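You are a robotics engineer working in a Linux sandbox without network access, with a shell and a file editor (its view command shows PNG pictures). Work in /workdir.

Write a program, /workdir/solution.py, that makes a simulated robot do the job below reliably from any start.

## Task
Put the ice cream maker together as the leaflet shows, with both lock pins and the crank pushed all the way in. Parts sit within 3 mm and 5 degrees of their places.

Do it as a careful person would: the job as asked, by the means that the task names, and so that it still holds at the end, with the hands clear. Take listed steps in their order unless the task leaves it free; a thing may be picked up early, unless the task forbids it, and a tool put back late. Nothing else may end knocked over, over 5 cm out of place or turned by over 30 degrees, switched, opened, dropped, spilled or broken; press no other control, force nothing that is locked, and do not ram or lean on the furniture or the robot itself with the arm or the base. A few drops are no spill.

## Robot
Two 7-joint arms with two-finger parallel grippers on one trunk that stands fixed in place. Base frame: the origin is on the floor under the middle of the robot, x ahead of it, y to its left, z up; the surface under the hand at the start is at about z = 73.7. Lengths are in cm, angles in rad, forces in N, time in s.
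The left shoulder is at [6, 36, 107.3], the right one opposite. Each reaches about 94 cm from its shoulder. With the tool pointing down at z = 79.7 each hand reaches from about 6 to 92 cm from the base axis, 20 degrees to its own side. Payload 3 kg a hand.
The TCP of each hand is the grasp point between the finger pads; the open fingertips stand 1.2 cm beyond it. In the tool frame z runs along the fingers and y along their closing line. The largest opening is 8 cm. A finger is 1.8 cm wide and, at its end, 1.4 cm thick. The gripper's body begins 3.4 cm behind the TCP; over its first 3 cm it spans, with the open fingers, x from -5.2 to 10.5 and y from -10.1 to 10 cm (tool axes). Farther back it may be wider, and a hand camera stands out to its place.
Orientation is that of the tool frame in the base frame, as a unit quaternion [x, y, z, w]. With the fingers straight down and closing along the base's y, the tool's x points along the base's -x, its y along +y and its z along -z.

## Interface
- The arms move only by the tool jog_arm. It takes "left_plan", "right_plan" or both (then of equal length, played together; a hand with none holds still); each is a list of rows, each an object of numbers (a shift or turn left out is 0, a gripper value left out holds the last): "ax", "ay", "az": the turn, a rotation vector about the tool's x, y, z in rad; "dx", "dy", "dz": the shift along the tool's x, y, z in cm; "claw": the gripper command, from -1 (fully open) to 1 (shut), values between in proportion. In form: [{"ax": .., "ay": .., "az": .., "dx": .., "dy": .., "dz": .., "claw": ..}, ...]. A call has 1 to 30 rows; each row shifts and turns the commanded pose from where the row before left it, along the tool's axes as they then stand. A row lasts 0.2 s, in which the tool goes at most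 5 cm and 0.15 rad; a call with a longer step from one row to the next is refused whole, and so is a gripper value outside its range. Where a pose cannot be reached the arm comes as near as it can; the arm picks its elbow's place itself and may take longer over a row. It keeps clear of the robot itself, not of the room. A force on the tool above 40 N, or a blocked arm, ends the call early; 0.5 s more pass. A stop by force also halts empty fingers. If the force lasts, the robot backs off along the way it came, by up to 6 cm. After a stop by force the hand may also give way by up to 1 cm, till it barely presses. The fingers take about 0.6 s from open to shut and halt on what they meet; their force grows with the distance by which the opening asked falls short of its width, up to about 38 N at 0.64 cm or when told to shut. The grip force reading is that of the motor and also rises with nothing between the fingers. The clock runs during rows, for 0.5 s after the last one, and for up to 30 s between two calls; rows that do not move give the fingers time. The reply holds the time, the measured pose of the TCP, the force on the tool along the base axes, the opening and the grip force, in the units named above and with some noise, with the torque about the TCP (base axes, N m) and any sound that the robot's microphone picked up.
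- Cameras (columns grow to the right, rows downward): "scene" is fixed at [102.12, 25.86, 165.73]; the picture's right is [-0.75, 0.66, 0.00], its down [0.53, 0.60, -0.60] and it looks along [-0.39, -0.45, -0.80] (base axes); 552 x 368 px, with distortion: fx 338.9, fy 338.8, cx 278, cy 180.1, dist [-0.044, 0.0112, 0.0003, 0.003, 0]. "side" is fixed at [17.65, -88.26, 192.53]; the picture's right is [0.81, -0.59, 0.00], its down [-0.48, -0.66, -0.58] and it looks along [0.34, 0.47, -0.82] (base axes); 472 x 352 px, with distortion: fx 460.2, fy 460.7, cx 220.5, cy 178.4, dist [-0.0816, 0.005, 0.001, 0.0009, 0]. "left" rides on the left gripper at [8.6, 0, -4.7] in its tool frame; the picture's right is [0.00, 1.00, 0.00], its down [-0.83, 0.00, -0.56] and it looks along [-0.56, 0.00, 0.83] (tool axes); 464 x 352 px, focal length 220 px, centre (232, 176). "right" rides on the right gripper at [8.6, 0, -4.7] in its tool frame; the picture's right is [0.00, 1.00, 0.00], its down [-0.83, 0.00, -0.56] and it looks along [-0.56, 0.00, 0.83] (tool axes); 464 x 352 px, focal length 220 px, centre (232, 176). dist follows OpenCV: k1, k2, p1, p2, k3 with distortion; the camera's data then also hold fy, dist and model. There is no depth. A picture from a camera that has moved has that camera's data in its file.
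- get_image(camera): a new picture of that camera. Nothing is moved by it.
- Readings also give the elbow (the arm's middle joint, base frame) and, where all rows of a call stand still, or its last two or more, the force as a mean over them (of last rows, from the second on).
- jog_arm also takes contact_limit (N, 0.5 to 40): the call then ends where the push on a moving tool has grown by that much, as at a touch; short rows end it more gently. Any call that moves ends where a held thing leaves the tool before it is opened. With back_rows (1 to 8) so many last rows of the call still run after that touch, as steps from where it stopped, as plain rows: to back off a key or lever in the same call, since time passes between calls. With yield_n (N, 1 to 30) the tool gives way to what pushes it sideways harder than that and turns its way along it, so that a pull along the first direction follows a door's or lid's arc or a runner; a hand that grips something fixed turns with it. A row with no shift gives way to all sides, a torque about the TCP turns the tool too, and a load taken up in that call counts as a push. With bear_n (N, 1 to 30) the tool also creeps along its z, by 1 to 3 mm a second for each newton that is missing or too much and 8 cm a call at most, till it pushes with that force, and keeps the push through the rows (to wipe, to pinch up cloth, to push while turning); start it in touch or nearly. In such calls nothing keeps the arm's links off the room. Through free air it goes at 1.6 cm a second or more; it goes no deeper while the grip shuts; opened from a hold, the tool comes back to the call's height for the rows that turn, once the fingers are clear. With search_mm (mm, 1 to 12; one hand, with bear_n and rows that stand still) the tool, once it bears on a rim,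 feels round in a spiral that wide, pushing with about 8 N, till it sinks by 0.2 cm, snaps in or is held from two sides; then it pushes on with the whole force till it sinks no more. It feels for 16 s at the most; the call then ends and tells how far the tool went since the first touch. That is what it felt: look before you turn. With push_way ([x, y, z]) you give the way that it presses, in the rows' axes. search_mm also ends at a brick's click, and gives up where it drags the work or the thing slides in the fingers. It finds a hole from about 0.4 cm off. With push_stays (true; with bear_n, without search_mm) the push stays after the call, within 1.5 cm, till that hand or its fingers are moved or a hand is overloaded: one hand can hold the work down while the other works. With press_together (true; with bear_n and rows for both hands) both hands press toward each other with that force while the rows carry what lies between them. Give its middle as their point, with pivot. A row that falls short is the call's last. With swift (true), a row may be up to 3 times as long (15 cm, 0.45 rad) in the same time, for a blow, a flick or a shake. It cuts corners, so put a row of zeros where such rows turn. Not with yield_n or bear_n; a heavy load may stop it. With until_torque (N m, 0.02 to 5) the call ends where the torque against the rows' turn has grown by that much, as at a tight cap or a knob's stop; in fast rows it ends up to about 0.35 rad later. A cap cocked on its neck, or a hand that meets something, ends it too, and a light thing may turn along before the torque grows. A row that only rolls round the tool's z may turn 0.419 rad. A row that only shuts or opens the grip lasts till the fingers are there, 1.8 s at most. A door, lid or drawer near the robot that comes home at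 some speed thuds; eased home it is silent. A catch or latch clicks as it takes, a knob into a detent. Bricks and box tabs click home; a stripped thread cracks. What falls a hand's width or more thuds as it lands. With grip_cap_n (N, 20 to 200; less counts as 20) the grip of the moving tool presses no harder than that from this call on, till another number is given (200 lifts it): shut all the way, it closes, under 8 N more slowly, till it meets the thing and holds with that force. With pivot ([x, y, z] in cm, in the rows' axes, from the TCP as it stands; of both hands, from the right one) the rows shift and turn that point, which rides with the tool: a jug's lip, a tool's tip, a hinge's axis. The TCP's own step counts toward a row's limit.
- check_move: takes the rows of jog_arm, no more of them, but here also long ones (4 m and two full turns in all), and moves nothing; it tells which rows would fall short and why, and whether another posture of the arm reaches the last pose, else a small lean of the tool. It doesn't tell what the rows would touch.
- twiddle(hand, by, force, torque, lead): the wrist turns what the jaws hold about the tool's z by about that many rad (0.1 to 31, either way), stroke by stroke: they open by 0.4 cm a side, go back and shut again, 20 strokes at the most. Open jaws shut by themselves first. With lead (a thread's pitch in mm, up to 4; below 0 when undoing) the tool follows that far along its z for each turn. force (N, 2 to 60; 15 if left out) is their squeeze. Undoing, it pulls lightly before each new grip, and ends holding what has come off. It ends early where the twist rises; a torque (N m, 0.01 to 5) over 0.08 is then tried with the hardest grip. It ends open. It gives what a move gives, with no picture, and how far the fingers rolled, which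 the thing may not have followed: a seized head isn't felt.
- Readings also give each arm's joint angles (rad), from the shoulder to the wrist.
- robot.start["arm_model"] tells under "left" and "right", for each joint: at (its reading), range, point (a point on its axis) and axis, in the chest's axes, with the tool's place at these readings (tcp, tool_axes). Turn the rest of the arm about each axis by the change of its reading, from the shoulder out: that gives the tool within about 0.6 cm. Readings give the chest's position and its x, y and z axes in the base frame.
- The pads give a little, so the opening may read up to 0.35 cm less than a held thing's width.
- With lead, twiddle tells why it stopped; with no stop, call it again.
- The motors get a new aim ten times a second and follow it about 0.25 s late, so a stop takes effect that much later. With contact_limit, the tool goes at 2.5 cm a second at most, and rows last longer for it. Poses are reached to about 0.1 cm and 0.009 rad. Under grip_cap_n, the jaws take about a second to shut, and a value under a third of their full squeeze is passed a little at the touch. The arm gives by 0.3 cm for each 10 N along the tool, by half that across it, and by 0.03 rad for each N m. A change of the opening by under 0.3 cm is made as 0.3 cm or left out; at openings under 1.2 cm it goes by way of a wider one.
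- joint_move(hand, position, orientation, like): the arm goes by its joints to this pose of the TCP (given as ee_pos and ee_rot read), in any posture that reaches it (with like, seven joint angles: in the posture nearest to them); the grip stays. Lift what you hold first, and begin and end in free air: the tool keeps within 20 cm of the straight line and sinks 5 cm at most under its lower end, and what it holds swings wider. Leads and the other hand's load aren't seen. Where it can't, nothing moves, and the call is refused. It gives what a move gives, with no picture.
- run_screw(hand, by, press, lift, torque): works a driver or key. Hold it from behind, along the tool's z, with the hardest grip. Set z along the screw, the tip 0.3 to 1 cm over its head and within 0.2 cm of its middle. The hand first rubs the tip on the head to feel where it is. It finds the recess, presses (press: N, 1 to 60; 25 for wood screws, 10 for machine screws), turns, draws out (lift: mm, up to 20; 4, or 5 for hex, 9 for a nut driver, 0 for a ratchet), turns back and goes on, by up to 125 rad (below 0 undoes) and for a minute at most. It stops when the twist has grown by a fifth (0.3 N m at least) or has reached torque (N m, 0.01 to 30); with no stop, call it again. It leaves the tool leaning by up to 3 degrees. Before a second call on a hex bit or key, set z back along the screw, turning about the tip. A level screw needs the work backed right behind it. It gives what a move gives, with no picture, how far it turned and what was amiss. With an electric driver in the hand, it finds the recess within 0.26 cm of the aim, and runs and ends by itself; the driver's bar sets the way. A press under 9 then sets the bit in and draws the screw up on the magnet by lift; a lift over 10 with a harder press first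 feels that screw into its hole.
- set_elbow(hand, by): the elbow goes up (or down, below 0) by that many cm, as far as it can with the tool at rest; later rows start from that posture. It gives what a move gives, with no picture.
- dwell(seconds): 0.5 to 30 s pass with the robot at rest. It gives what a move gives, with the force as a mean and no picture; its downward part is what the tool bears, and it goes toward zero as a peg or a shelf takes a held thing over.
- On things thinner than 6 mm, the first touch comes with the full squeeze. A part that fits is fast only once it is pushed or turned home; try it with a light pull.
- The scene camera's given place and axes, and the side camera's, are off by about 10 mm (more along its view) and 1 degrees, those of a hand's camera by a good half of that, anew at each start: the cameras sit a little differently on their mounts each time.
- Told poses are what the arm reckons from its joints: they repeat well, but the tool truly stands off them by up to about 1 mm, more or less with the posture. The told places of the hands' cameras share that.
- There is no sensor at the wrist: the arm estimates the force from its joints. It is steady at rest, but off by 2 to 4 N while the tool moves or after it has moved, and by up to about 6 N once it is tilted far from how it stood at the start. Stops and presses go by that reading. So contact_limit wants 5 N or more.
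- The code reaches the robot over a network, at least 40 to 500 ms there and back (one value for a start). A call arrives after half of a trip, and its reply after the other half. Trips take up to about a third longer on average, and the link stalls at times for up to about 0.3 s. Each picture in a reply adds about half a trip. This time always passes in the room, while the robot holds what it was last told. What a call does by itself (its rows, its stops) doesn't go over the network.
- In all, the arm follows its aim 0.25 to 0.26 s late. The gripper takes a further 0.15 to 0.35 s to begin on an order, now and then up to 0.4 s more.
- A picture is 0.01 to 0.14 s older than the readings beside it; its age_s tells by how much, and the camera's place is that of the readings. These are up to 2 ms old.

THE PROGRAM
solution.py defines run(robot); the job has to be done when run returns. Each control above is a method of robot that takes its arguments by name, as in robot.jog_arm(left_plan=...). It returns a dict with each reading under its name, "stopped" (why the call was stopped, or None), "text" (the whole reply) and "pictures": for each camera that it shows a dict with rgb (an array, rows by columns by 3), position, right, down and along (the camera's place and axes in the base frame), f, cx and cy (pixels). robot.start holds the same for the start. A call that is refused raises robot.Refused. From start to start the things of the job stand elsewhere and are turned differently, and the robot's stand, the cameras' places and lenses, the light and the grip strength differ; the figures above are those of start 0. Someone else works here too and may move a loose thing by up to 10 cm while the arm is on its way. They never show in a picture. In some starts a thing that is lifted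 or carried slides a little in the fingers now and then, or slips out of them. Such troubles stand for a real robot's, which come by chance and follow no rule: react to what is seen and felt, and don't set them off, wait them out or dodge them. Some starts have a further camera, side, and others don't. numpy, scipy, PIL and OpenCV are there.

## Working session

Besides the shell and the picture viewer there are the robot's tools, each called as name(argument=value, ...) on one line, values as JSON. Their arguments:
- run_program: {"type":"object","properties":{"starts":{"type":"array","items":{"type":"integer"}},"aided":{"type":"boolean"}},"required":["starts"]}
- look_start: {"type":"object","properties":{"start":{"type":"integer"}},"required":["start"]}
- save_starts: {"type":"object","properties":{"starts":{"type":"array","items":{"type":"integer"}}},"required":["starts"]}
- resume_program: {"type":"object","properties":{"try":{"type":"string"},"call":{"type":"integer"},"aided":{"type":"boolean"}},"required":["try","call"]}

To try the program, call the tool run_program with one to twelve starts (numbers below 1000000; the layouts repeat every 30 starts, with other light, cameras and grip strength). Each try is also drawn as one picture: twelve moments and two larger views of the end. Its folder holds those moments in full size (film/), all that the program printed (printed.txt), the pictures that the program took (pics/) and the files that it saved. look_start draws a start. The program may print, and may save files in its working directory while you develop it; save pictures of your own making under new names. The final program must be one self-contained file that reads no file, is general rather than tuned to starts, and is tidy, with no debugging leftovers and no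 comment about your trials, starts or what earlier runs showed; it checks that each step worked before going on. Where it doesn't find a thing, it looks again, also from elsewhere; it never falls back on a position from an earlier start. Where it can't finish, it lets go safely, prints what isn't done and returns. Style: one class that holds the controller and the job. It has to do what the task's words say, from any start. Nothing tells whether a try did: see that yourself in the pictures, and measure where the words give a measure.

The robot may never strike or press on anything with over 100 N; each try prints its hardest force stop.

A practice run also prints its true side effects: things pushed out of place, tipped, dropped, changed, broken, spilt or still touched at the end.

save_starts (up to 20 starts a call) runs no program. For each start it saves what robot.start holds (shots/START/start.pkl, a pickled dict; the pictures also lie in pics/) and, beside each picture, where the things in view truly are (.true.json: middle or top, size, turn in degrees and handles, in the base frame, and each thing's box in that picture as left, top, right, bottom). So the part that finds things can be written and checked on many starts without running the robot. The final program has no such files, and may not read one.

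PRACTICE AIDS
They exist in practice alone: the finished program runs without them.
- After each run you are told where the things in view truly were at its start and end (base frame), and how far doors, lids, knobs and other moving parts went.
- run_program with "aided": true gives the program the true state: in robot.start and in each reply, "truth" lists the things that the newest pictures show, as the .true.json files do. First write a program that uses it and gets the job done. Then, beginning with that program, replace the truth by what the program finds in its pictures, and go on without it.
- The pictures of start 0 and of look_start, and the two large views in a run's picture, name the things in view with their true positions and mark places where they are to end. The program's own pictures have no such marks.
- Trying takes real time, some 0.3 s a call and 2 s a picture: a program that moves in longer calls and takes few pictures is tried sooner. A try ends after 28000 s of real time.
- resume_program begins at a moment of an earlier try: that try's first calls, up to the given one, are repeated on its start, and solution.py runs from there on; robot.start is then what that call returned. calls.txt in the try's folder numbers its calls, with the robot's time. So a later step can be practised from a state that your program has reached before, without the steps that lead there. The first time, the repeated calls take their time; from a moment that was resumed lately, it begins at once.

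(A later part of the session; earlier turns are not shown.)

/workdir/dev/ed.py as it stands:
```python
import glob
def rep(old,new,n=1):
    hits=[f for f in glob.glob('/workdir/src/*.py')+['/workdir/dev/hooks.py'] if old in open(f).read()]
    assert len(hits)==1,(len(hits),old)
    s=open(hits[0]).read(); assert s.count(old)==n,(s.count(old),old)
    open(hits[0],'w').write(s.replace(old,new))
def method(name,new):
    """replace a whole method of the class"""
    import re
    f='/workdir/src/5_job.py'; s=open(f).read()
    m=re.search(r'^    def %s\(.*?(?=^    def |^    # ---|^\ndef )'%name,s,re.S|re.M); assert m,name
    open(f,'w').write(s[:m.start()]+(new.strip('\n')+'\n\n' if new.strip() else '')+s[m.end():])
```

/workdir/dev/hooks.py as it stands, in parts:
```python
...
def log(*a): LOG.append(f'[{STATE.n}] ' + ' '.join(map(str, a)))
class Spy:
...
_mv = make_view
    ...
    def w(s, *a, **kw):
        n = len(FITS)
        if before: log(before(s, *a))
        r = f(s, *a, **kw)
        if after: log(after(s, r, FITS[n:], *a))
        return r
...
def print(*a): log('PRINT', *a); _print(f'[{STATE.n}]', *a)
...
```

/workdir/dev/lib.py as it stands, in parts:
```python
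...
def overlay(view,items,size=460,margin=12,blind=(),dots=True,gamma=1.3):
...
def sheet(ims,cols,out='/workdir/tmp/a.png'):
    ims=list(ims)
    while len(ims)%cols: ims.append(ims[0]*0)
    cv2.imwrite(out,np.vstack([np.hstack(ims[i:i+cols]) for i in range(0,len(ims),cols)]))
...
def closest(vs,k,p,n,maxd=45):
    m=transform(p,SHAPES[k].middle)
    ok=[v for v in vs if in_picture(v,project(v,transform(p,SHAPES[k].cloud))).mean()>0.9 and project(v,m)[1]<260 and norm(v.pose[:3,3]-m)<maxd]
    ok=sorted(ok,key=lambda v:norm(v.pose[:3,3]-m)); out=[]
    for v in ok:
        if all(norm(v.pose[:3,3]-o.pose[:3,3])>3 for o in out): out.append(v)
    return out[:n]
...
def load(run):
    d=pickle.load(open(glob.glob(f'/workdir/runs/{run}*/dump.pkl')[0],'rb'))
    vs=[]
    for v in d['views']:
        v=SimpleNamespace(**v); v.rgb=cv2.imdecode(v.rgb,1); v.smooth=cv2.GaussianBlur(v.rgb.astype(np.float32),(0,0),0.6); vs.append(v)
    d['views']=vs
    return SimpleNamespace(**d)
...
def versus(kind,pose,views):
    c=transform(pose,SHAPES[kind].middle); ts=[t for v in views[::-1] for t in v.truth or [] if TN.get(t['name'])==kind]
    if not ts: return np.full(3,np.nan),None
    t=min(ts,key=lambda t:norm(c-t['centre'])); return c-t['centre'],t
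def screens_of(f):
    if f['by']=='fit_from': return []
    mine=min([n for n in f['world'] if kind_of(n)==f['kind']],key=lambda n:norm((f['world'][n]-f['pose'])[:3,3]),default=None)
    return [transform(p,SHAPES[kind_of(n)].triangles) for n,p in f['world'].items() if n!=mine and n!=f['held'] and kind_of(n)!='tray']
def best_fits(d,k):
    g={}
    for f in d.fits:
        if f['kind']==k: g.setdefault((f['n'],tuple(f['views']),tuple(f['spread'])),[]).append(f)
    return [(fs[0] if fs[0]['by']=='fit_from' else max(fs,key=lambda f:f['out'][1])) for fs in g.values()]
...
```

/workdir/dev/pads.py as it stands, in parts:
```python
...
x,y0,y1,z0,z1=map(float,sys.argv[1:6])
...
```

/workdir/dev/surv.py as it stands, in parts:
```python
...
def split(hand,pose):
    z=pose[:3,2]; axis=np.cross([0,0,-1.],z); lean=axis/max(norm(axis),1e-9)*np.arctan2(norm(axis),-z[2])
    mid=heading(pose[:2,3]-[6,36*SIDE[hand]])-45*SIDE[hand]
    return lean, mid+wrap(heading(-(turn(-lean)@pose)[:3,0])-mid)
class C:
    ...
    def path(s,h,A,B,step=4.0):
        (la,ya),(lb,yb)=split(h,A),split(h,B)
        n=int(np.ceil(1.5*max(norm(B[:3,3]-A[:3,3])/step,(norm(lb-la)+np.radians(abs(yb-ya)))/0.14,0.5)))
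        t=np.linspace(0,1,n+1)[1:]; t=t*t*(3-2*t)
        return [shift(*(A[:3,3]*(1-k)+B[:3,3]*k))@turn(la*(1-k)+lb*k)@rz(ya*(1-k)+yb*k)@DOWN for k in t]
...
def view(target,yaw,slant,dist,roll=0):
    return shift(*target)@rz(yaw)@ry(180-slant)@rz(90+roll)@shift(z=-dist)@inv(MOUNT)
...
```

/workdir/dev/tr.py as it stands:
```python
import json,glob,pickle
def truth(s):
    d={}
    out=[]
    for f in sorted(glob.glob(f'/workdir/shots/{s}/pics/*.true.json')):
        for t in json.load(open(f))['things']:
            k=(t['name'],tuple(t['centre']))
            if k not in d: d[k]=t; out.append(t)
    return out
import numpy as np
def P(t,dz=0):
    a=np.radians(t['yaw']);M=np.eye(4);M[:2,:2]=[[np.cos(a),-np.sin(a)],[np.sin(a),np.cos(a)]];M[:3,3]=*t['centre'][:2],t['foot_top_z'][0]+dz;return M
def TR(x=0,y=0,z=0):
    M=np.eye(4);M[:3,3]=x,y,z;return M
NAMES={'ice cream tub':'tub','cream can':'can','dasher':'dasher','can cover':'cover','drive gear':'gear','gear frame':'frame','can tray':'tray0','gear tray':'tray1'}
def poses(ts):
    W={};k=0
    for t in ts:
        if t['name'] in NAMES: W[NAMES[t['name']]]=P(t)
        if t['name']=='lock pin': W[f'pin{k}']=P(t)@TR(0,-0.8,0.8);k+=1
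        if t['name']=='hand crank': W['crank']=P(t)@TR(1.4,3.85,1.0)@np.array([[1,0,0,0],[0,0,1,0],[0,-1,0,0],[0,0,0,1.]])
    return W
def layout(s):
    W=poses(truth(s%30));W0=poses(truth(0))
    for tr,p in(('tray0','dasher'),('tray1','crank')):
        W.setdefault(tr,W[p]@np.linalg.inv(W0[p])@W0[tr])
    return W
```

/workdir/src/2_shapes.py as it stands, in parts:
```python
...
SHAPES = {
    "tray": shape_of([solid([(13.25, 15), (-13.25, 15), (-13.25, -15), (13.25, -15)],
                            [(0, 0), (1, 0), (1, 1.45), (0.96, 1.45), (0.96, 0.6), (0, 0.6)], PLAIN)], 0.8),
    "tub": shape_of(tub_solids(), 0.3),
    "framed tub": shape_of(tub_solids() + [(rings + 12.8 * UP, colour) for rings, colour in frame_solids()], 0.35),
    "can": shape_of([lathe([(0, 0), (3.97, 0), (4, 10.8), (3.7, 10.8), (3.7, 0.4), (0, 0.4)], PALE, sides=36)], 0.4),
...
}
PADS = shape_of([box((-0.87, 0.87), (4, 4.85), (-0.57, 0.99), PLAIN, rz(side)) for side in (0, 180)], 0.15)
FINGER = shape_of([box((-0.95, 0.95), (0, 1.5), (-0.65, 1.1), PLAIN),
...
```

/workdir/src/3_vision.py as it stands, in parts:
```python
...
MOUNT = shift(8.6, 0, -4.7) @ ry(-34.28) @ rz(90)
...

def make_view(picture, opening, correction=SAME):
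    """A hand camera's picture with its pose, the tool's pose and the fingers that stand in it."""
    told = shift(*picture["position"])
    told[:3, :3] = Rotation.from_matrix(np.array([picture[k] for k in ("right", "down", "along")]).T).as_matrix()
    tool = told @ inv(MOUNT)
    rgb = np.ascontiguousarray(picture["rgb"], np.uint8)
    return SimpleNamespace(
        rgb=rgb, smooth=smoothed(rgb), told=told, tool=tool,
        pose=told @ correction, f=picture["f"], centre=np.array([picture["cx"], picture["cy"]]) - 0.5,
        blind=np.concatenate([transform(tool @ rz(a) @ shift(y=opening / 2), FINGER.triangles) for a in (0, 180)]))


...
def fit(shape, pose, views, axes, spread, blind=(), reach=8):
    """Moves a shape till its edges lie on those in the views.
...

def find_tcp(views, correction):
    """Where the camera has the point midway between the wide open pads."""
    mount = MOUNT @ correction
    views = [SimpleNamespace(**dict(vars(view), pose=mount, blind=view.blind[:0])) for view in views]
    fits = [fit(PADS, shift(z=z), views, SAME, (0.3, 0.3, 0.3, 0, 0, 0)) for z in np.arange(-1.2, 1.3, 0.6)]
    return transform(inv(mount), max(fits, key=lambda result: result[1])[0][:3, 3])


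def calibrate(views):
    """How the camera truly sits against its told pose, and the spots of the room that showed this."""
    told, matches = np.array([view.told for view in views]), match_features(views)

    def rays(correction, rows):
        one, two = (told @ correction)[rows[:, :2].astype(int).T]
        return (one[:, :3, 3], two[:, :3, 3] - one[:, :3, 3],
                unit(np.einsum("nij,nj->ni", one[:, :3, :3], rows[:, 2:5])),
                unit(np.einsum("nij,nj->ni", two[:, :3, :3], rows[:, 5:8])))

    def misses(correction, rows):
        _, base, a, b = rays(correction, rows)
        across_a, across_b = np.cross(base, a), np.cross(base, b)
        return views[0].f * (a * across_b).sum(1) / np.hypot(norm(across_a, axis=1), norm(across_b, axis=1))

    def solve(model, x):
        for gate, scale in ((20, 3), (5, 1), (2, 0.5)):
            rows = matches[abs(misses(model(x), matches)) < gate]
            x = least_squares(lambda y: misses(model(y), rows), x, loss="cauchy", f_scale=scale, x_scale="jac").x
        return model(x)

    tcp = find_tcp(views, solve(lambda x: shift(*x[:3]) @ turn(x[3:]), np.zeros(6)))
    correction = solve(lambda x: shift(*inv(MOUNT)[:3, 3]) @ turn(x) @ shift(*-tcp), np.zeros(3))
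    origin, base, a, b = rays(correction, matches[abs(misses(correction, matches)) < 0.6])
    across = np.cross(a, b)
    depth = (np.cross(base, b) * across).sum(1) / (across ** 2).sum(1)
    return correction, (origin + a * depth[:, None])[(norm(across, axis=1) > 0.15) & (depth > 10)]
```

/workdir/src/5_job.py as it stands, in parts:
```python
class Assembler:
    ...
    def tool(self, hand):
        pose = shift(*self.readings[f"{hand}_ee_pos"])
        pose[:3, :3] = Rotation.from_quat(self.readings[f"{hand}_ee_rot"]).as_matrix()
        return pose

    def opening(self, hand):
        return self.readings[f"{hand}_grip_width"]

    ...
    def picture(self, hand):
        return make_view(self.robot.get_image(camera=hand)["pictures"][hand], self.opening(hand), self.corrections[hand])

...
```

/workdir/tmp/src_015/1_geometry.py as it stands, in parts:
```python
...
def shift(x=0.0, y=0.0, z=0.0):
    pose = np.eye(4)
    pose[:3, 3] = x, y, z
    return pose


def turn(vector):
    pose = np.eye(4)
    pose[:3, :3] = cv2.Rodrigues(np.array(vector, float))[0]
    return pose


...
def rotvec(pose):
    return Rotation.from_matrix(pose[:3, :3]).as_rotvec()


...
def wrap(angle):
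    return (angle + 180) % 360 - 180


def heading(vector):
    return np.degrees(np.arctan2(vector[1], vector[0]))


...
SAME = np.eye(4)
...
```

```bash
cd /workdir && export OMP_NUM_THREADS=1 && head -12 runs/017_start197/calls.txt | cut -c1-300; ls runs/017_start197/pics | head; cat runs/017_start197/pics/$(ls runs/017_start197/pics | grep left.json | sed -n 3p); cat > tmp/m.py <<'E'
import sys,re; sys.path.insert(0,'dev')
from lib import *
for run in ('017_start197','017_start183'):
    d=load(run); L=open(f'runs/{run}/log.txt').read().split('\n')
    pos={}
    for l in L:
        m=re.match(r'\[(\d+)\]\s+\. ([lr]) .* t [\d.]+ \[([^\]]*)\]',l)
        if m: pos[int(m[1])]=(m[2],np.array(m[3].split(),float))
    for v in d.views[:26]:
        n=int(v.name)-1
        if n in pos: print(run,n,pos[n][0],(v.tool[:3,3]-pos[n][1])@v.tool[:3,:3], v.tool[:3,3]-pos[n][1], pos[n][1])
E
python3 tmp/m.py
```

```text
1 3.2 s jog_arm
2 5.6 s jog_arm
3 5.8 s get_image
4 9.5 s jog_arm
5 9.7 s get_image
6 14.8 s jog_arm
7 15.1 s get_image
8 21.9 s jog_arm
9 22.2 s get_image
10 25.6 s jog_arm
11 25.9 s get_image
12 30.5 s jog_arm
000_left.json
000_left.png
000_right.json
000_right.png
000_scene.json
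000_scene.png
000_side.json
000_side.png
004_left.json
004_left.png
{"position": [49.94, 2.06, 110.6], "right": [-0.8382, 0.5332, -0.1148], "down": [0.3533, 0.6913, 0.6303], "along": [0.4154, 0.4877, -0.7679], "f": 220.4, "cx": 232.0, "cy": 176.0, "age_s": 0.098}017_start197 2 l [ 0.37 -0.03  0.18] [-0.37 -0.13 -0.12] [ 54.67  45.01 109.62]
017_start197 4 l [0.33 0.03 0.2 ] [-0.17 -0.26 -0.23] [ 55.31   9.66 106.94]
017_start197 6 l [ 0.4  -0.03  0.21] [-0.45  0.05 -0.03] [ 66.76  24.26 106.55]
017_start197 8 l [0.36 0.01 0.2 ] [ 0.15  0.39 -0.01] [ 59.29  16.95 107.3 ]
017_start197 10 l [ 0.38 -0.02  0.18] [-0.04  0.36 -0.23] [ 64.92  37.4  107.68]
017_start197 12 l [0.36 0.01 0.19] [-0.3  -0.01 -0.29] [ 47.66  22.21 100.92]
017_start197 14 l [0.39 0.02 0.19] [-0.31  0.25 -0.19] [ 55.31   7.72 108.29]
017_start197 17 r [0.04 0.03 0.07] [-0.04  0.04 -0.06] [ 54.68 -44.98 109.61]
017_start197 19 r [-0.01 -0.03  0.06] [-0.01 -0.03 -0.06] [ 55.26  -9.73 106.95]
017_start197 21 r [ 0.02 -0.03  0.06] [-0.03 -0.04 -0.04] [ 66.73 -24.27 106.5 ]
017_start197 23 r [0.03 0.01 0.1 ] [ 0.03 -0.06 -0.07] [ 59.24 -16.96 107.3 ]
017_start197 25 r [-0.01  0.    0.11] [ 0.01  0.02 -0.1 ] [ 65.   -37.31 107.72]
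017_start197 27 r [0.01 0.01 0.07] [ 0.01  0.02 -0.07] [ 47.8  -22.25 100.95]
017_start197 29 r [-0.   -0.03  0.11] [ 0.03 -0.04 -0.1 ] [ 55.19  -7.68 108.32]
017_start197 34 l [0.38 0.02 0.2 ] [-0.3  -0.23 -0.2 ] [76.66 13.4  97.24]
017_start197 36 l [0.38 0.   0.2 ] [-0.29 -0.25 -0.2 ] [76.79 13.24 89.86]
017_start197 43 l [ 0.37 -0.01  0.2 ] [-0.26  0.3  -0.13] [ 64.91  11.65 103.16]
017_start197 45 l [ 0.39 -0.01  0.2 ] [-0.42 -0.01 -0.13] [ 63.35   7.63 103.56]
017_start197 49 l [ 0.38 -0.    0.18] [-0.31  0.22 -0.18] [73.6  13.17 97.24]
017_start197 51 l [ 0.37 -0.01  0.17] [-0.31  0.21 -0.17] [73.36 13.42 90.31]
017_start197 59 l [ 0.36 -0.    0.2 ] [-0.25  0.3  -0.14] [ 64.53  11.   103.6 ]
017_start197 61 l [0.39 0.   0.21] [-0.42  0.   -0.15] [ 63.09   7.38 103.84]
017_start197 65 l [ 0.38 -0.02  0.19] [-0.31  0.22 -0.19] [72.88 13.2  97.28]
017_start197 67 l [ 0.38 -0.01  0.19] [-0.3   0.22 -0.19] [72.99 13.23 90.46]
017_start197 74 l [0.34 0.01 0.19] [-0.23  0.28 -0.13] [ 63.69  12.56 103.69]
017_start197 76 l [ 0.38 -0.01  0.19] [-0.41 -0.02 -0.13] [ 62.33   8.95 103.97]
017_start183 2 l [ 0.09 -0.02 -0.02] [-0.07 -0.04  0.03] [ 54.71  45.02 109.63]
017_start183 4 l [ 0.06  0.03 -0.03] [-0.06 -0.03  0.03] [ 55.5    9.74 106.87]
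017_start183 6 l [ 0.07  0.   -0.01] [-0.06  0.02  0.04] [ 66.85  24.21 106.6 ]
017_start183 8 l [ 0.07  0.   -0.02] [0.01 0.05 0.05] [ 59.29  16.93 107.33]
017_start183 10 l [ 0.05 -0.04 -0.03] [-0.05  0.05  0.02] [ 64.94  37.4  107.61]
017_start183 12 l [ 0.06  0.01 -0.  ] [-0.06  0.01 -0.02] [ 47.68  22.26 101.  ]
017_start183 14 l [ 0.03 -0.02 -0.02] [-0.04 -0.    0.02] [ 55.17   7.67 108.28]
017_start183 17 r [0.04 0.   0.08] [-0.05  0.02 -0.07] [ 54.71 -45.02 109.66]
017_start183 19 r [ 0.01 -0.02  0.06] [-0.02 -0.01 -0.06] [ 55.34  -9.71 106.9 ]
017_start183 21 r [ 0.02 -0.01  0.09] [-0.05 -0.02 -0.07] [ 66.8  -24.26 106.64]
017_start183 23 r [-0.03  0.    0.09] [ 0.03 -0.01 -0.09] [ 59.32 -17.   107.37]
017_start183 25 r [0.01 0.01 0.09] [ 0.    0.01 -0.09] [ 64.91 -37.26 107.71]
017_start183 27 r [-0.01 -0.05  0.09] [ 0.04 -0.03 -0.09] [ 47.73 -22.16 101.02]
017_start183 29 r [ 0.03 -0.    0.07] [-0.02 -0.03 -0.07] [ 55.26  -7.71 108.25]
017_start183 33 r [-0.02 -0.05  0.06] [ 0.04  0.03 -0.06] [ 72.03 -12.41  97.29]
017_start183 35 r [0.01 0.02 0.04] [-0.01 -0.01 -0.04] [ 72.28 -12.27  89.98]
017_start183 44 r [ 0.02 -0.02  0.09] [-0.03 -0.02 -0.09] [ 63.87  -1.7  103.43]
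017_start183 46 r [0.   0.01 0.06] [-0.02 -0.   -0.06] [ 65.98  -5.45 103.37]
017_start183 51 l [ 0.06 -0.01 -0.03] [-0.05  0.03  0.03] [63.64 -6.29 97.5 ]
017_start183 53 l [ 0.07  0.01 -0.01] [-0.04  0.06  0.01] [63.45 -6.22 89.95]
017_start183 61 l [ 0.06 -0.02 -0.02] [-0.05  0.03  0.03] [ 66.01   2.97 103.06]
017_start183 63 l [ 0.06  0.01 -0.01] [-0.05  0.01  0.02] [ 63.66  -0.83 103.31]
017_start183 68 r [-0.02 -0.01  0.03] [ 0.    0.02 -0.03] [62.52 -5.87 97.39]
017_start183 70 r [ 0.   -0.    0.08] [ 0.01 -0.   -0.08] [62.44 -5.66 90.01]
017_start183 80 r [0.01 0.02 0.08] [-0.03  0.02 -0.07] [ 61.9   -6.3  103.18]
017_start183 82 r [0.01 0.01 0.05] [-0.02 -0.01 -0.05] [ 63.77 -10.06 103.18]
```

```bash
cd /workdir && export OMP_NUM_THREADS=1 && cat > tmp/e.py <<'E'
import sys; sys.path.insert(0,'dev')
from ed import *
rep('''def make_view(picture, opening, correction=SAME):''','''def make_view(picture, tool, opening, correction):''',1) if False else None
s=open('src/3_vision.py').read()
s=s.replace('def make_view(picture, opening, correction=SAME):','def make_view(picture, tool, opening, correction):')
s=s.replace('    tool = told @ inv(MOUNT)\n','')
s=s.replace('''def find_tcp(views, correction):
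    """Where the camera has the point midway between the wide open pads."""
    mount = MOUNT @ correction
''','''def find_tcp(views, mount):
    """Where the camera has the point midway between the wide open pads."""
''')
s=s.replace('''    tcp = find_tcp(views, solve(lambda x: shift(*x[:3]) @ turn(x[3:]), np.zeros(6)))
    correction = solve(lambda x: shift(*inv(MOUNT)[:3, 3]) @ turn(x) @ shift(*-tcp), np.zeros(3))
''','''    mount = np.mean([inv(view.tool) @ view.told for view in views], axis=0)
    tcp = find_tcp(views, mount @ solve(lambda x: shift(*x[:3]) @ turn(x[3:]), np.zeros(6)))
    correction = solve(lambda x: shift(*inv(mount)[:3, 3]) @ turn(x) @ shift(*-tcp), np.zeros(3))
''')
open('src/3_vision.py','w').write(s)
rep('''        return make_view(self.robot.get_image(camera=hand)["pictures"][hand], self.opening(hand), self.corrections[hand])''',
'''        picture = self.robot.get_image(camera=hand)["pictures"][hand]
        return make_view(picture, self.tool(hand), self.opening(hand), self.corrections[hand])''')
rep('''def make_view(picture, opening, correction=SAME):
    v = _mv(picture, opening, correction)''','''def make_view(*a):
    v = _mv(*a)''')
E
python3 tmp/e.py; cat dev/pads.py | head -40; cat > tmp/m.py <<'E'
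import sys,re; sys.path.insert(0,'dev')
from lib import *
def truepos(run):
    L=open(f'runs/{run}/log.txt').read().split('\n'); pos={}
    for l in L:
        m=re.match(r'\[(\d+)\]\s+\. ([lr]) .* t [\d.]+ \[([^\]]*)\]',l)
        if m: pos[int(m[1])]=(m[2],np.array(m[3].split(),float))
    return pos
for run in ['017_start197','017_start183','017_start200','016_start181','016_start182','016_start184']:
    d=load(run); pos=truepos(run)
    for h,i0 in (('left',0),('right',7)):
        vs=d.views[i0:i0+7]; C0=inv(vs[0].told)@vs[0].pose
        for v in vs: v.tool[:3,3]=pos[int(v.name)-1][1]
        C,spots=calibrate(vs)
        mine=lambda v: np.allclose(inv(v.told)@v.pose,C0,atol=1e-6)
        E=[]
        for k in ('can','cover','gear','dasher','frame','pin','crank'):
            for f in best_fits(d,k)[:4]:
                ws=[d.views[i] for i in f['views']]
                if len(ws)<=2 and f['by']=='refit' and all(map(mine,ws)) and f['out'][1]>0.35 and len(ws)==2:
                    w2=[SimpleNamespace(**dict(vars(w),pose=w.told@C)) for w in ws]
                    p,s=fit(SHAPES[k],f['out'][0],w2,f['axes'],(0.5,0.5,0.5,3,3,4),screens_of(f),7)
                    e=versus(k,p,ws)[0]
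                    if norm(e)<1.2: E.append(e)
        print(run,h,'C',C[:3,3],np.degrees(rotvec(C)),'old',C0[:3,3],np.degrees(rotvec(C0)),len(spots),'err',np.median(E,0) if E else None,len(E))
E
python3 tmp/m.py
```

```text
from lib import *
O=pickle.load(open('/workdir/tmp/mounts.pkl','rb'))
x,y0,y1,z0,z1=map(float,sys.argv[1:6])
PADS=SHAPES['pads']=shape_of([box((-x,x),(y0,y1),(z0,z1),PLAIN,rz(a)) for a in HALVES],0.15)
D=[];ims=[];R=[]
for k,o in O.items():
    vs=[SimpleNamespace(rgb=im,smooth=smoothed(im),pose=o['M'],f=220.4,centre=np.array([231.5,175.5]),blind=np.zeros((0,3,3))) for im in o['ims']]
    p,s=max((fit(PADS,shift(z=z),vs,SAME,(0.3,0.3,0.3,0,0,0)) for z in (-0.6,0,0.6)),key=lambda r:r[1])
    D.append([*(p[:3,3]-o['e']),s,k[1]=='left']); R.append([*p[:3,3]])
    if len(ims)<6 and k[0].startswith(('017','016_start186')):
        v=vs[0]; v.rgb=np.mean(o['ims'],0).astype('u1'); SHAPES['one']=shape_of([box((-x,x),(y0,y1),(z0,z1),PLAIN)],0.15); ims.append(overlay(v,[('one',p)],gamma=1.6))
D=np.array(D); R=np.array(R)
for h in (1,0): d=D[D[:,4]==h]; print('vs truth',d.mean(0),d.std(0),abs(d[:,:3]-d[:,:3].mean(0)).max(0),d[:,3].min(),'vs epi',np.median(R[D[:,4]==h],0))
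sheet(ims,3)
017_start197 left C [ 0.45  1.1  -0.69] [ 0.29 -0.02 -0.21] old [ 0.48  1.51 -1.33] [ 0.45 -0.   -0.31] 441 err [0.09 0.05 0.06] 3
017_start197 right C [-0.11  0.07 -1.29] [-0.21 -0.15  0.19] old [-0.15  0.05 -1.19] [-0.21 -0.12  0.2 ] 1489 err None 0
017_start183 left C [-0.13  0.17  0.45] [ 0.32 -0.37  0.19] old [-0.14  0.21  0.44] [ 0.35 -0.36  0.19] 502 err [0.03 0.03 0.09] 4
017_start183 right C [ 0.24 -0.48 -0.63] [ 0.44  0.42 -0.01] old [ 0.22 -0.58 -0.44] [ 0.4   0.44 -0.01] 890 err [-0.11 -0.03  0.09] 3
017_start200 left C [ 0.16 -0.01 -0.19] [-0.03  0.61 -0.49] old [ 0.12 -0.05 -0.02] [-0.03  0.62 -0.49] 768 err [-0.04  0.01  0.05] 4
017_start200 right C [ 0.13 -0.22 -0.13] [-0.15 -0.21 -0.17] old [ 0.11 -0.25 -0.19] [-0.17 -0.2  -0.16] 2139 err [ 0.07 -0.17  0.03] 1
016_start181 left C [-0.59  0.    1.03] [-0.6  -0.08  0.32] old [-0.6   0.02  1.04] [-0.58 -0.07  0.32] 373 err [-0.04  0.03  0.15] 4
016_start181 right C [-0.19 -0.05  0.07] [-0.55 -0.18 -0.52] old [-0.19 -0.07  0.19] [-0.55 -0.17 -0.53] 1870 err [-0.12  0.03  0.19] 3
016_start182 left C [ 0.41  0.01 -0.63] [-0.22  0.34 -0.11] old [ 0.34  0.02 -0.54] [-0.21  0.38 -0.09] 294 err [ 0.03 -0.02  0.07] 4
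016_start182 right C [-0.25 -0.31 -0.01] [-0.47  0.28 -0.12] old [-0.31 -0.32  0.05] [-0.47  0.33 -0.09] 444 err [-0.05  0.05  0.11] 3
016_start184 left C [ 0.15  0.46 -0.37] [-0.12 -0.48  0.44] old [ 0.11  0.42 -0.3 ] [-0.14 -0.47  0.44] 935 err [-0.   -0.02  0.09] 4
016_start184 right C [-0.43 -0.35 -0.17] [ 0.37 -0.14  0.42] old [-0.43 -0.34 -0.08] [ 0.38 -0.13  0.42] 501 err [ 0.04 -0.08  0.07] 3
```

```bash
cd /workdir && export OMP_NUM_THREADS=1 && sed -i 's/(4, 4.85), (-0.57, 0.99)/(4, 4.85), (-0.5, 1.06)/' src/2_shapes.py && (python3 dev/plan.py $(seq 0 14) > tmp/p1.txt & python3 dev/plan.py $(seq 15 29) > tmp/p2.txt; wait); cat tmp/p1.txt tmp/p2.txt
```

```text
0 [ 75.4 -29.1]->[ 60.4 -12.6] -30 max 2.1@9 | can:0/0/1 das:0/0/0 cov:40/12/4 gea:30/5/1 fra:0/0/1 pin:10/0/4 pin:10/0/3 cra:10/0/2 11s
1 [81.3 16.5]->[66.3 10.5] -50 max 3.7@6 | can:0/0/1 das:0/0/0 cov:0/0/1 gea:0/0/0 fra:34/6/2 pin:10/0/6 pin:15/0/4 cra:20/0/3 13s
2 [ 76.1 -14.1]->[ 64.1 -11.1] -30 max 4.8@9 | can:0/0/1 das:10/0/0 cov:30/6/2 gea:40/7/2 fra:0/0/1 pin:10/0/7 pin:10/0/3 cra:10/0/2 10s
3 [ 79.1 -10.1]->[68.6 -1.1] -40 max 10.7@9 | can:0/0/1 das:0/0/0 cov:30/2/2 gea:40/8/2 fra:0/0/1 pin:10/0/13 pin:10/0/3 cra:10/0/2 10s
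4 [81.5 12.7]->[66.5 12.7] -50 max 7.1@6 | can:0/0/1 das:0/0/0 cov:10/1/1 gea:20/0/1 fra:20/2/2 pin:10/0/5 pin:10/0/4 cra:10/0/3 13s
5 [70.5 29.1]->[57.  27.6] -70 max 22.8@0 | can:0/0/1 das:0/0/0 cov:0/0/1 gea:0/0/0 fra:32/3/1 pin:10/0/4 pin:25/1/7 cra:10/0/3 13s
6 [76.8 13.8]->[61.8 12.3] -40 max 1.4@9 | can:0/0/1 das:0/0/0 cov:0/0/1 gea:10/0/1 fra:20/2/2 pin:10/0/3 pin:10/0/3 cra:10/0/2 14s
7 [79.8 14.1]->[63.3 11.1] -40 max 1.7@1 | can:0/0/1 das:0/0/0 cov:20/1/1 gea:10/1/1 fra:20/1/1 pin:10/0/3 pin:10/0/3 cra:10/0/2 14s
8 [76.9 20.2]->[61.9 17.2] -50 max 5.0@6 | can:0/0/1 das:0/0/0 cov:10/0/1 gea:0/0/0 fra:20/3/1 pin:10/0/4 pin:10/0/4 cra:10/0/2 14s
9 [78.   4.8]->[66.   3.3] -40 max 3.0@9 | can:0/0/1 das:0/0/0 cov:20/1/1 gea:20/1/1 fra:20/3/1 pin:10/0/5 pin:10/0/3 cra:10/0/2 12s
10 [79.3 14.1]->[62.8  8.1] -40 max 1.5@9 | can:0/0/1 das:0/0/0 cov:10/0/1 gea:10/0/1 fra:10/5/1 pin:10/0/4 pin:10/0/3 cra:10/0/2 14s
11 [77.6 18.4]->[62.6 13.9] -40 max 1.9@1 | can:0/0/1 das:0/0/0 cov:10/0/1 gea:0/0/0 fra:30/7/inf pin:10/0/3 pin:10/0/3 cra:10/0/2 15s
12 [78.7  9.9]->[63.7  9.9] -40 max 1.7@1 | can:0/0/1 das:0/0/0 cov:0/0/1 gea:10/0/1 fra:20/5/1 pin:10/0/4 pin:10/0/3 cra:10/0/2 15s
13 [79.6 -0.3]->[67.6  4.2] -40 max 4.5@9 | can:0/0/1 das:0/0/0 cov:10/0/1 gea:20/1/1 fra:20/2/1 pin:10/0/7 pin:10/0/3 cra:10/0/2 12s
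14 [82.9  0.3]->[64.9  1.8] -40 max 2.5@9 | can:0/0/1 das:0/0/0 cov:20/1/1 gea:20/1/1 fra:0/0/0 pin:10/0/4 pin:10/0/3 cra:10/0/2 13s
15 [80.6  0.2]->[64.1  4.7] -40 max 1.7@9 | can:0/0/1 das:0/0/0 cov:10/0/1 gea:10/0/1 fra:20/3/1 pin:10/0/4 pin:10/0/3 cra:10/0/2 13s
16 [77.  17.7]->[60.5 14.7] -40 max 1.4@13 | can:0/0/1 das:0/0/0 cov:0/0/1 gea:0/0/0 fra:20/1/1 pin:10/0/3 pin:10/0/3 cra:10/0/2 14s
17 [81.4  8. ]->[67.9  8. ] -40 max 5.2@1 | can:0/0/1 das:0/0/0 cov:10/0/1 gea:10/0/1 fra:28/3/inf pin:10/0/6 pin:10/0/3 cra:20/0/3 12s
18 [78.3 28.2]->[61.8 22.2] -70 max 16.2@0 | can:0/0/1 das:0/0/0 cov:10/0/1 gea:0/0/0 fra:28/2/1 pin:10/0/4 pin:20/0/6 cra:10/0/3 13s
19 [77.7 14.2]->[61.2 14.2] -40 max 1.4@9 | can:0/0/1 das:0/0/0 cov:0/0/1 gea:0/0/0 fra:20/1/1 pin:10/0/3 pin:10/0/3 cra:10/0/2 15s
20 [83.5 16.2]->[67.  13.2] -50 max 8.6@6 | can:0/0/1 das:0/0/0 cov:0/0/1 gea:10/1/1 frame:NONE pin:10/0/6 pin:10/0/4 cra:20/1/3 12s
21 [78.8 -3.3]->[68.3 -4.8] -30 max 8.6@1 | can:0/0/1 das:10/0/0 cov:30/2/2 gea:40/5/2 fra:10/1/1 pin:10/0/9 pin:10/0/3 cra:10/0/2 9s
22 [ 78.1 -10.3]->[64.6 -7.3] -30 max 3.2@9 | can:0/0/1 das:0/0/0 cov:20/1/1 gea:40/6/2 fra:0/0/1 pin:10/0/5 pin:10/0/3 cra:10/0/2 10s
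23 [75.8 15.5]->[60.8 14. ] -40 max 1.4@13 | can:0/0/1 das:0/0/0 cov:0/0/1 gea:0/0/0 fra:10/5/2 pin:10/0/3 pin:10/0/3 cra:10/0/2 14s
24 [81.3  7.4]->[66.3  8.9] -40 max 3.4@1 | can:0/0/1 das:0/0/0 cov:20/1/1 gea:20/1/1 fra:10/0/1 pin:10/0/4 pin:10/0/3 cra:10/0/3 13s
25 [ 73.5 -18.7]->[64.5 -9.7] -30 max 4.4@9 | can:0/0/1 das:10/0/0 cov:30/2/2 gea:40/7/2 fra:0/0/1 pin:10/0/6 pin:10/0/3 cra:10/0/2 10s
26 [75.6 -9.5]->[63.6 -3.5] -30 max 2.0@1 | can:0/0/1 das:0/0/0 cov:20/1/1 gea:30/4/1 fra:0/0/1 pin:10/0/4 pin:10/0/3 cra:10/0/2 12s
27 [ 80.6 -10.3]->[64.1 -4.3] -30 max 2.1@1 | can:0/0/1 das:0/0/0 cov:30/6/1 gea:40/5/2 fra:0/0/1 pin:10/0/4 pin:10/0/3 cra:10/0/2 12s
28 [76.8  0.4]->[63.3  6.4] -40 max 1.5@9 | can:0/0/1 das:0/0/0 cov:0/0/1 gea:10/0/1 fra:30/3/2 pin:10/0/4 pin:10/0/3 cra:10/0/2 14s
29 [76.3  3.5]->[62.8  5. ] -40 max 1.5@9 | can:0/0/1 das:0/0/0 cov:0/0/1 gea:0/0/0 fra:0/0/0 pin:10/0/4 pin:10/0/3 cra:10/0/2 14s
```

```bash
cd /workdir && export OMP_NUM_THREADS=1 && cat dev/tr.py; cat > tmp/m.py <<'E'
import sys,re; sys.path.insert(0,'dev')
from plan import *
for s in (20,17,197,11,1,5,18,28,23,10,12):
    W=tr.layout(s); st=pickle.load(open(f'shots/{s}/start.pkl','rb'))
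    sh=np.add(st['chest position'],st['arm_model']['right']['point'][0])
    F=W['frame']; d=F[:3,3]-sh
    print(s,'sh',sh,'frame',F[:3,3],round(heading(F[:,0])),'dist',round(norm(d[:2]),1),'bearing',round(heading(d)),'rel',round(wrap(heading(F[:,0])-heading(d))),'tub',W['tub'][:3,3],'tray',W['tray1'][:2,3],round(heading(W['tray1'][:,0])),'crank',W['crank'][:2,3])
print(st['arm_model']['right'])
E
python3 tmp/m.py
```

```text
import json,glob,pickle
def truth(s):
    d={}
    out=[]
    for f in sorted(glob.glob(f'/workdir/shots/{s}/pics/*.true.json')):
        for t in json.load(open(f))['things']:
            k=(t['name'],tuple(t['centre']))
            if k not in d: d[k]=t; out.append(t)
    return out
import numpy as np
def P(t,dz=0):
    a=np.radians(t['yaw']);M=np.eye(4);M[:2,:2]=[[np.cos(a),-np.sin(a)],[np.sin(a),np.cos(a)]];M[:3,3]=*t['centre'][:2],t['foot_top_z'][0]+dz;return M
def TR(x=0,y=0,z=0):
    M=np.eye(4);M[:3,3]=x,y,z;return M
NAMES={'ice cream tub':'tub','cream can':'can','dasher':'dasher','can cover':'cover','drive gear':'gear','gear frame':'frame','can tray':'tray0','gear tray':'tray1'}
def poses(ts):
    W={};k=0
    for t in ts:
        if t['name'] in NAMES: W[NAMES[t['name']]]=P(t)
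        if t['name']=='lock pin': W[f'pin{k}']=P(t)@TR(0,-0.8,0.8);k+=1
        if t['name']=='hand crank': W['crank']=P(t)@TR(1.4,3.85,1.0)@np.array([[1,0,0,0],[0,0,1,0],[0,-1,0,0],[0,0,0,1.]])
    return W
def layout(s):
    W=poses(truth(s%30));W0=poses(truth(0))
    for tr,p in(('tray0','dasher'),('tray1','crank')):
        W.setdefault(tr,W[p]@np.linalg.inv(W0[p])@W0[tr])
    return W
20 sh [  6.   -35.99 107.31] frame [ 93.5 -16.3  73.7] -81 dist 89.7 bearing 13 rel -94 tub [83.5 16.2 73.7] tray [ 82.7 -12.9] -71 crank [ 83.9  -16.37]
17 sh [  6.01 -35.98 107.3 ] frame [ 89.6 -21.1  75.1] 91 dist 84.9 bearing 10 rel 81 tub [81.4  8.  74.5] tray [ 83.8 -21.5] -91 crank [ 83.82 -25.17]
197 sh [  5.99 -36.   107.3 ] frame [ 89.6 -21.1  75.1] 91 dist 84.9 bearing 10 rel 81 tub [81.4  8.  74.5] tray [ 83.8 -21.5] -91 crank [ 83.82 -25.17]
11 sh [  6.01 -36.02 107.3 ] frame [ 90.1 -16.6  73.7] 163 dist 86.3 bearing 13 rel 150 tub [77.6 18.4 73.7] tray [ 76.7 -11.7] -71 crank [ 77.9  -15.17]
1 sh [  6.   -36.02 107.3 ] frame [ 90.8 -12.4  75.2] -71 dist 88.0 bearing 16 rel -87 tub [81.3 16.5 74.6] tray [ 82.73 -15.19] -71 crank [ 83.9  -18.67]
5 sh [  6.   -36.02 107.29] frame [82.8  0.9 75.3] -85 dist 85.2 bearing 26 rel -111 tub [70.5 29.1 74.7] tray [74.3  0.1] -85 crank [74.66 -3.66]
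18 sh [  6.   -36.01 107.31] frame [83.8 -2.3 74.4] -77 dist 84.8 bearing 23 rel -100 tub [78.3 28.2 73.8] tray [75.5 -4.2] -77 crank [76.37 -7.8 ]
28 sh [  5.98 -36.   107.29] frame [ 85.7 -31.7  73.8] -85 dist 79.8 bearing 3 rel -88 tub [76.8  0.4 73.2] tray [ 77.2 -32.4] -85 crank [ 77.46 -36.06]
23 sh [  5.99 -35.98 107.31] frame [ 83.4 -17.4  74.7] 112 dist 79.6 bearing 13 rel 99 tub [75.8 15.5 74.7] tray [ 76.6 -12.3] -73 crank [ 77.59 -15.81]
10 sh [  6.   -36.01 107.3 ] frame [ 83.6 -18.9  75. ] 107 dist 79.5 bearing 12 rel 95 tub [79.3 14.1 74.4] tray [ 73.8 -19.5] -78 crank [ 74.56 -23.17]
12 sh [  6.   -36.   107.29] frame [ 85.9 -22.8  74.1] -89 dist 81.0 bearing 9 rel -98 tub [78.7  9.9 73.5] tray [ 77.4 -23. ] -89 crank [ 77.47 -26.63]
{'at': [0.32533, -0.00244, 0.06964, 2.12354, 0.0, 1.02084, 0.39514], 'range': [[-2.86234, 2.86234], [-1.72788, 1.72788], [-2.86234, 2.86234], [0.10472, 3.03687], [-2.86234, 2.86234], [-0.57596, 3.12414], [-3.64774, 2.07694]], 'point': [[6.0, -36.0, 0.0], [6.0, -36.0, 0.0], [5.92, -36.03, 31.6], [13.54, -32.85, 31.62], [47.73, -18.59, 18.57], [47.73, -18.59, 18.57], [55.85, -15.21, 7.87]], 'axis': [[0.0, 0.0, 1.0], [-0.3197, 0.9475, 0.0], [-0.0024, -0.0008, 1.0], [-0.3849, 0.923, -0.0002], [0.7868, 0.328, -0.5229], [-0.3849, 0.923, -0.0001], [-0.0002, -0.0003, -1.0]], 'slides': [False, False, False, False, False, False, False], 'tcp': [55.85, -15.21, -2.13], 'tool_axes': [[-1.0, 0.0001, 0.0002], [0.0001, 1.0, -0.0003], [-0.0002, -0.0003, -1.0]]}
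```

```bash
cd /workdir && export OMP_NUM_THREADS=1 && cat dev/shares.py; python3 dev/shares.py 2>&1 | tail -40
```

```text
from lib import *
S={}
for f in sorted(sum((glob.glob(f'/workdir/runs/{a}*/dump.pkl') for a in sys.argv[1:]),[])):
    d=pickle.load(open(f,'rb')); V=[SimpleNamespace(**v) for v in d['views']]
    g={}
    for ft in d['fits']:
        if ft['by']=='fit_from' or ft['kind'] in('framed tub',): continue
        e,t=versus(ft['kind'],ft['out'][0],[V[i] for i in ft['views']])
        if t is None: continue
        ok='true' if norm(e)<0.6 else 'false' if norm(e)>1.5 else None
        if ok:
            ctx='survey' if len(ft['views'])>4 else 'seat' if ft['out'][0][2,3]>d['table']+5 or ('tub' in ft['world'] and ft['kind']!='tub' and norm((ft['out'][0]-ft['world']['tub'])[:2,3])<7) else 'near'
            k=(ft['kind'],ctx,ok); g[k+(ft['n'],)]=max(g.get(k+(ft['n'],),0),ft['out'][1])
    for k,s in g.items(): S.setdefault(k[:3],[]).append((round(float(s),2),f.split('/')[3][-3:]+':'+str(k[3])))
for k in sorted(S):
    v=sorted(S[k],reverse=k[2]=='false'); print(*k,len(v),'median',v[len(v)//2][0],*(f'{a}({b})' for a,b in v[:4]))
```

```bash
cd /workdir && export OMP_NUM_THREADS=1 && python3 dev/shares.py 014 015 016 017 2>&1 | tail -50
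```

```text
can near false 10 median 0.18 0.28(183:116) 0.26(183:172) 0.24(183:228) 0.24(183:200)
can near true 100 median 0.7 0.5(149:70) 0.5(158:60) 0.52(157:52) 0.53(149:76)
can seat false 5 median 0.13 0.25(183:144) 0.13(183:200) 0.13(183:172) 0.13(183:116)
can seat true 79 median 0.69 0.56(157:85) 0.56(158:99) 0.57(149:100) 0.57(158:117)
can survey false 38 median 0.21 0.28(186:30) 0.25(183:189) 0.25(183:161) 0.24(200:30)
can survey true 32 median 0.58 0.46(158:30) 0.48(155:30) 0.52(181:30) 0.53(181:30)
cover near false 2 median 0.08 0.14(188:125) 0.08(188:115)
cover near true 87 median 0.66 0.47(155:146) 0.49(149:137) 0.5(149:141) 0.54(182:132)
cover seat false 16 median 0.32 0.42(197:205) 0.4(197:226) 0.4(197:185) 0.39(197:246)
cover seat true 64 median 0.6 0.47(181:153) 0.47(186:140) 0.48(186:142) 0.5(185:145)
cover survey false 33 median 0.21 0.37(185:30) 0.34(155:30) 0.32(185:30) 0.24(183:30)
cover survey true 32 median 0.56 0.4(155:30) 0.44(185:30) 0.49(159:30) 0.49(185:30)
crank near true 30 median 0.57 0.46(181:439) 0.5(185:354) 0.51(183:440) 0.51(184:329)
crank seat false 20 median 0.15 0.29(181:475) 0.25(186:365) 0.24(182:369) 0.23(184:366)
crank seat true 48 median 0.48 0.39(184:380) 0.4(184:352) 0.4(189:427) 0.42(181:447)
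crank survey false 31 median 0.34 0.37(187:30) 0.37(182:30) 0.37(180:30) 0.37(152:30)
crank survey true 31 median 0.51 0.43(197:30) 0.45(126:30) 0.45(157:30) 0.47(181:30)
dasher near true 84 median 0.61 0.49(186:110) 0.49(186:90) 0.5(200:88) 0.53(155:118)
dasher seat true 72 median 0.55 0.39(186:140) 0.4(157:120) 0.41(200:167) 0.42(153:135)
dasher survey false 33 median 0.2 0.24(185:30) 0.23(182:30) 0.22(185:30) 0.22(182:30)
dasher survey true 33 median 0.53 0.39(197:30) 0.44(157:30) 0.44(186:30) 0.45(186:30)
frame near true 68 median 0.57 0.42(184:198) 0.43(184:191) 0.44(126:192) 0.44(151:213)
frame seat false 5 median 0.09 0.22(200:269) 0.11(185:210) 0.09(200:333) 0.09(181:226)
frame seat true 67 median 0.49 0.19(200:226) 0.3(200:333) 0.31(200:295) 0.32(200:229)
frame survey false 31 median 0.14 0.22(186:30) 0.19(197:30) 0.19(186:30) 0.17(189:30)
frame survey true 31 median 0.52 0.42(126:30) 0.47(152:30) 0.47(183:30) 0.47(183:30)
gear near false 11 median 0.1 0.26(187:169) 0.24(200:174) 0.24(189:190) 0.17(186:178)
gear near true 96 median 0.42 0.22(152:190) 0.27(188:190) 0.29(157:164) 0.29(186:178)
gear seat false 9 median 0.08 0.44(154:158) 0.44(154:147) 0.42(154:136) 0.4(154:169)
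gear seat true 75 median 0.42 0.28(186:230) 0.29(153:290) 0.29(186:266) 0.3(153:282)
gear survey false 40 median 0.21 0.52(181:30) 0.52(154:30) 0.49(188:30) 0.46(160:30)
gear survey true 37 median 0.48 0.37(186:195) 0.38(158:30) 0.38(186:30) 0.39(186:30)
pin near false 16 median 0.22 0.39(182:336) 0.37(157:251) 0.35(187:266) 0.34(188:395)
pin near true 129 median 0.47 0.32(183:352) 0.34(152:276) 0.36(152:270) 0.36(152:274)
pin seat false 13 median 0.02 0.06(183:467) 0.03(183:531) 0.03(183:503) 0.03(183:475)
pin seat true 92 median 0.44 0.22(181:308) 0.24(183:404) 0.25(183:333) 0.31(181:342)
pin survey false 37 median 0.27 0.33(149:30) 0.32(154:30) 0.31(189:30) 0.31(188:30)
pin survey true 31 median 0.42 0.37(126:30) 0.37(152:30) 0.37(197:30) 0.38(157:30)
tray survey false 33 median 0.33 0.43(182:30) 0.43(182:30) 0.41(180:30) 0.41(162:30)
tray survey true 21 median 0.56 0.54(153:30) 0.54(183:30) 0.54(184:30) 0.54(186:30)
tub near false 23 median 0.19 0.26(200:46) 0.25(189:47) 0.25(182:46) 0.25(151:48)
tub near true 518 median 0.4 0.26(126:224) 0.26(126:323) 0.27(126:257) 0.27(184:134)
tub survey false 36 median 0.15 0.2(151:30) 0.19(162:30) 0.19(155:30) 0.18(187:30)
tub survey true 36 median 0.42 0.32(126:253) 0.32(126:286) 0.32(126:319) 0.33(197:30)
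```

```bash
cd /workdir && export OMP_NUM_THREADS=1 && cat > tmp/m.py <<'E'
import sys,re; sys.path.insert(0,'dev')
from lib import *
ims=[]
for r in sorted(glob.glob('runs/01[5-7]*/dump.pkl')):
    run=r.split('/')[1]; d=pickle.load(open(r,'rb'))
    V=[SimpleNamespace(**v) for v in d['views']]
    fs=[f for f in d['fits'] if f['kind']=='gear' and len(f['views'])>4 and f['n']<35]
    e=[(round(f['out'][1],2),norm(versus('gear',f['out'][0],[V[i] for i in f['views']])[0])>1) for f in fs]
    t=max([s for s,b in e if not b],default=0); fl=max([s for s,b in e if b],default=0)
    print(run[-3:],t,fl,end=' | ')
    if fl>0.33:
        f=[f for f,(s,b) in zip(fs,e) if b and s==fl][0]; D=load(run); vs=closest([D.views[i] for i in f['views']],'gear',f['out'][0],1,70)
        if vs: vs[0].name=run; ims.append(overlay(vs[0],[('gear',f['out'][0])],size=300,margin=25))
if ims: sheet(ims,4)
print(len(ims))
E
python3 tmp/m.py
```

```text
180 0.56 0.24 | 181 0.44 0.52 | 182 0.49 0.22 | 183 0.52 0.22 | 184 0.48 0.17 | 185 0.51 0.17 | 186 0.38 0.17 | 187 0.43 0.29 | 188 0.39 0.49 | 189 0.48 0.16 | 181 0.49 0.24 | 182 0.5 0.2 | 183 0.55 0.21 | 184 0.48 0.17 | 185 0.54 0.19 | 186 0.39 0.17 | 188 0.39 0.19 | 200 0.47 0.22 | 183 0.52 0.21 | 197 0.4 0.12 | 200 0.47 0.24 | 2
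```

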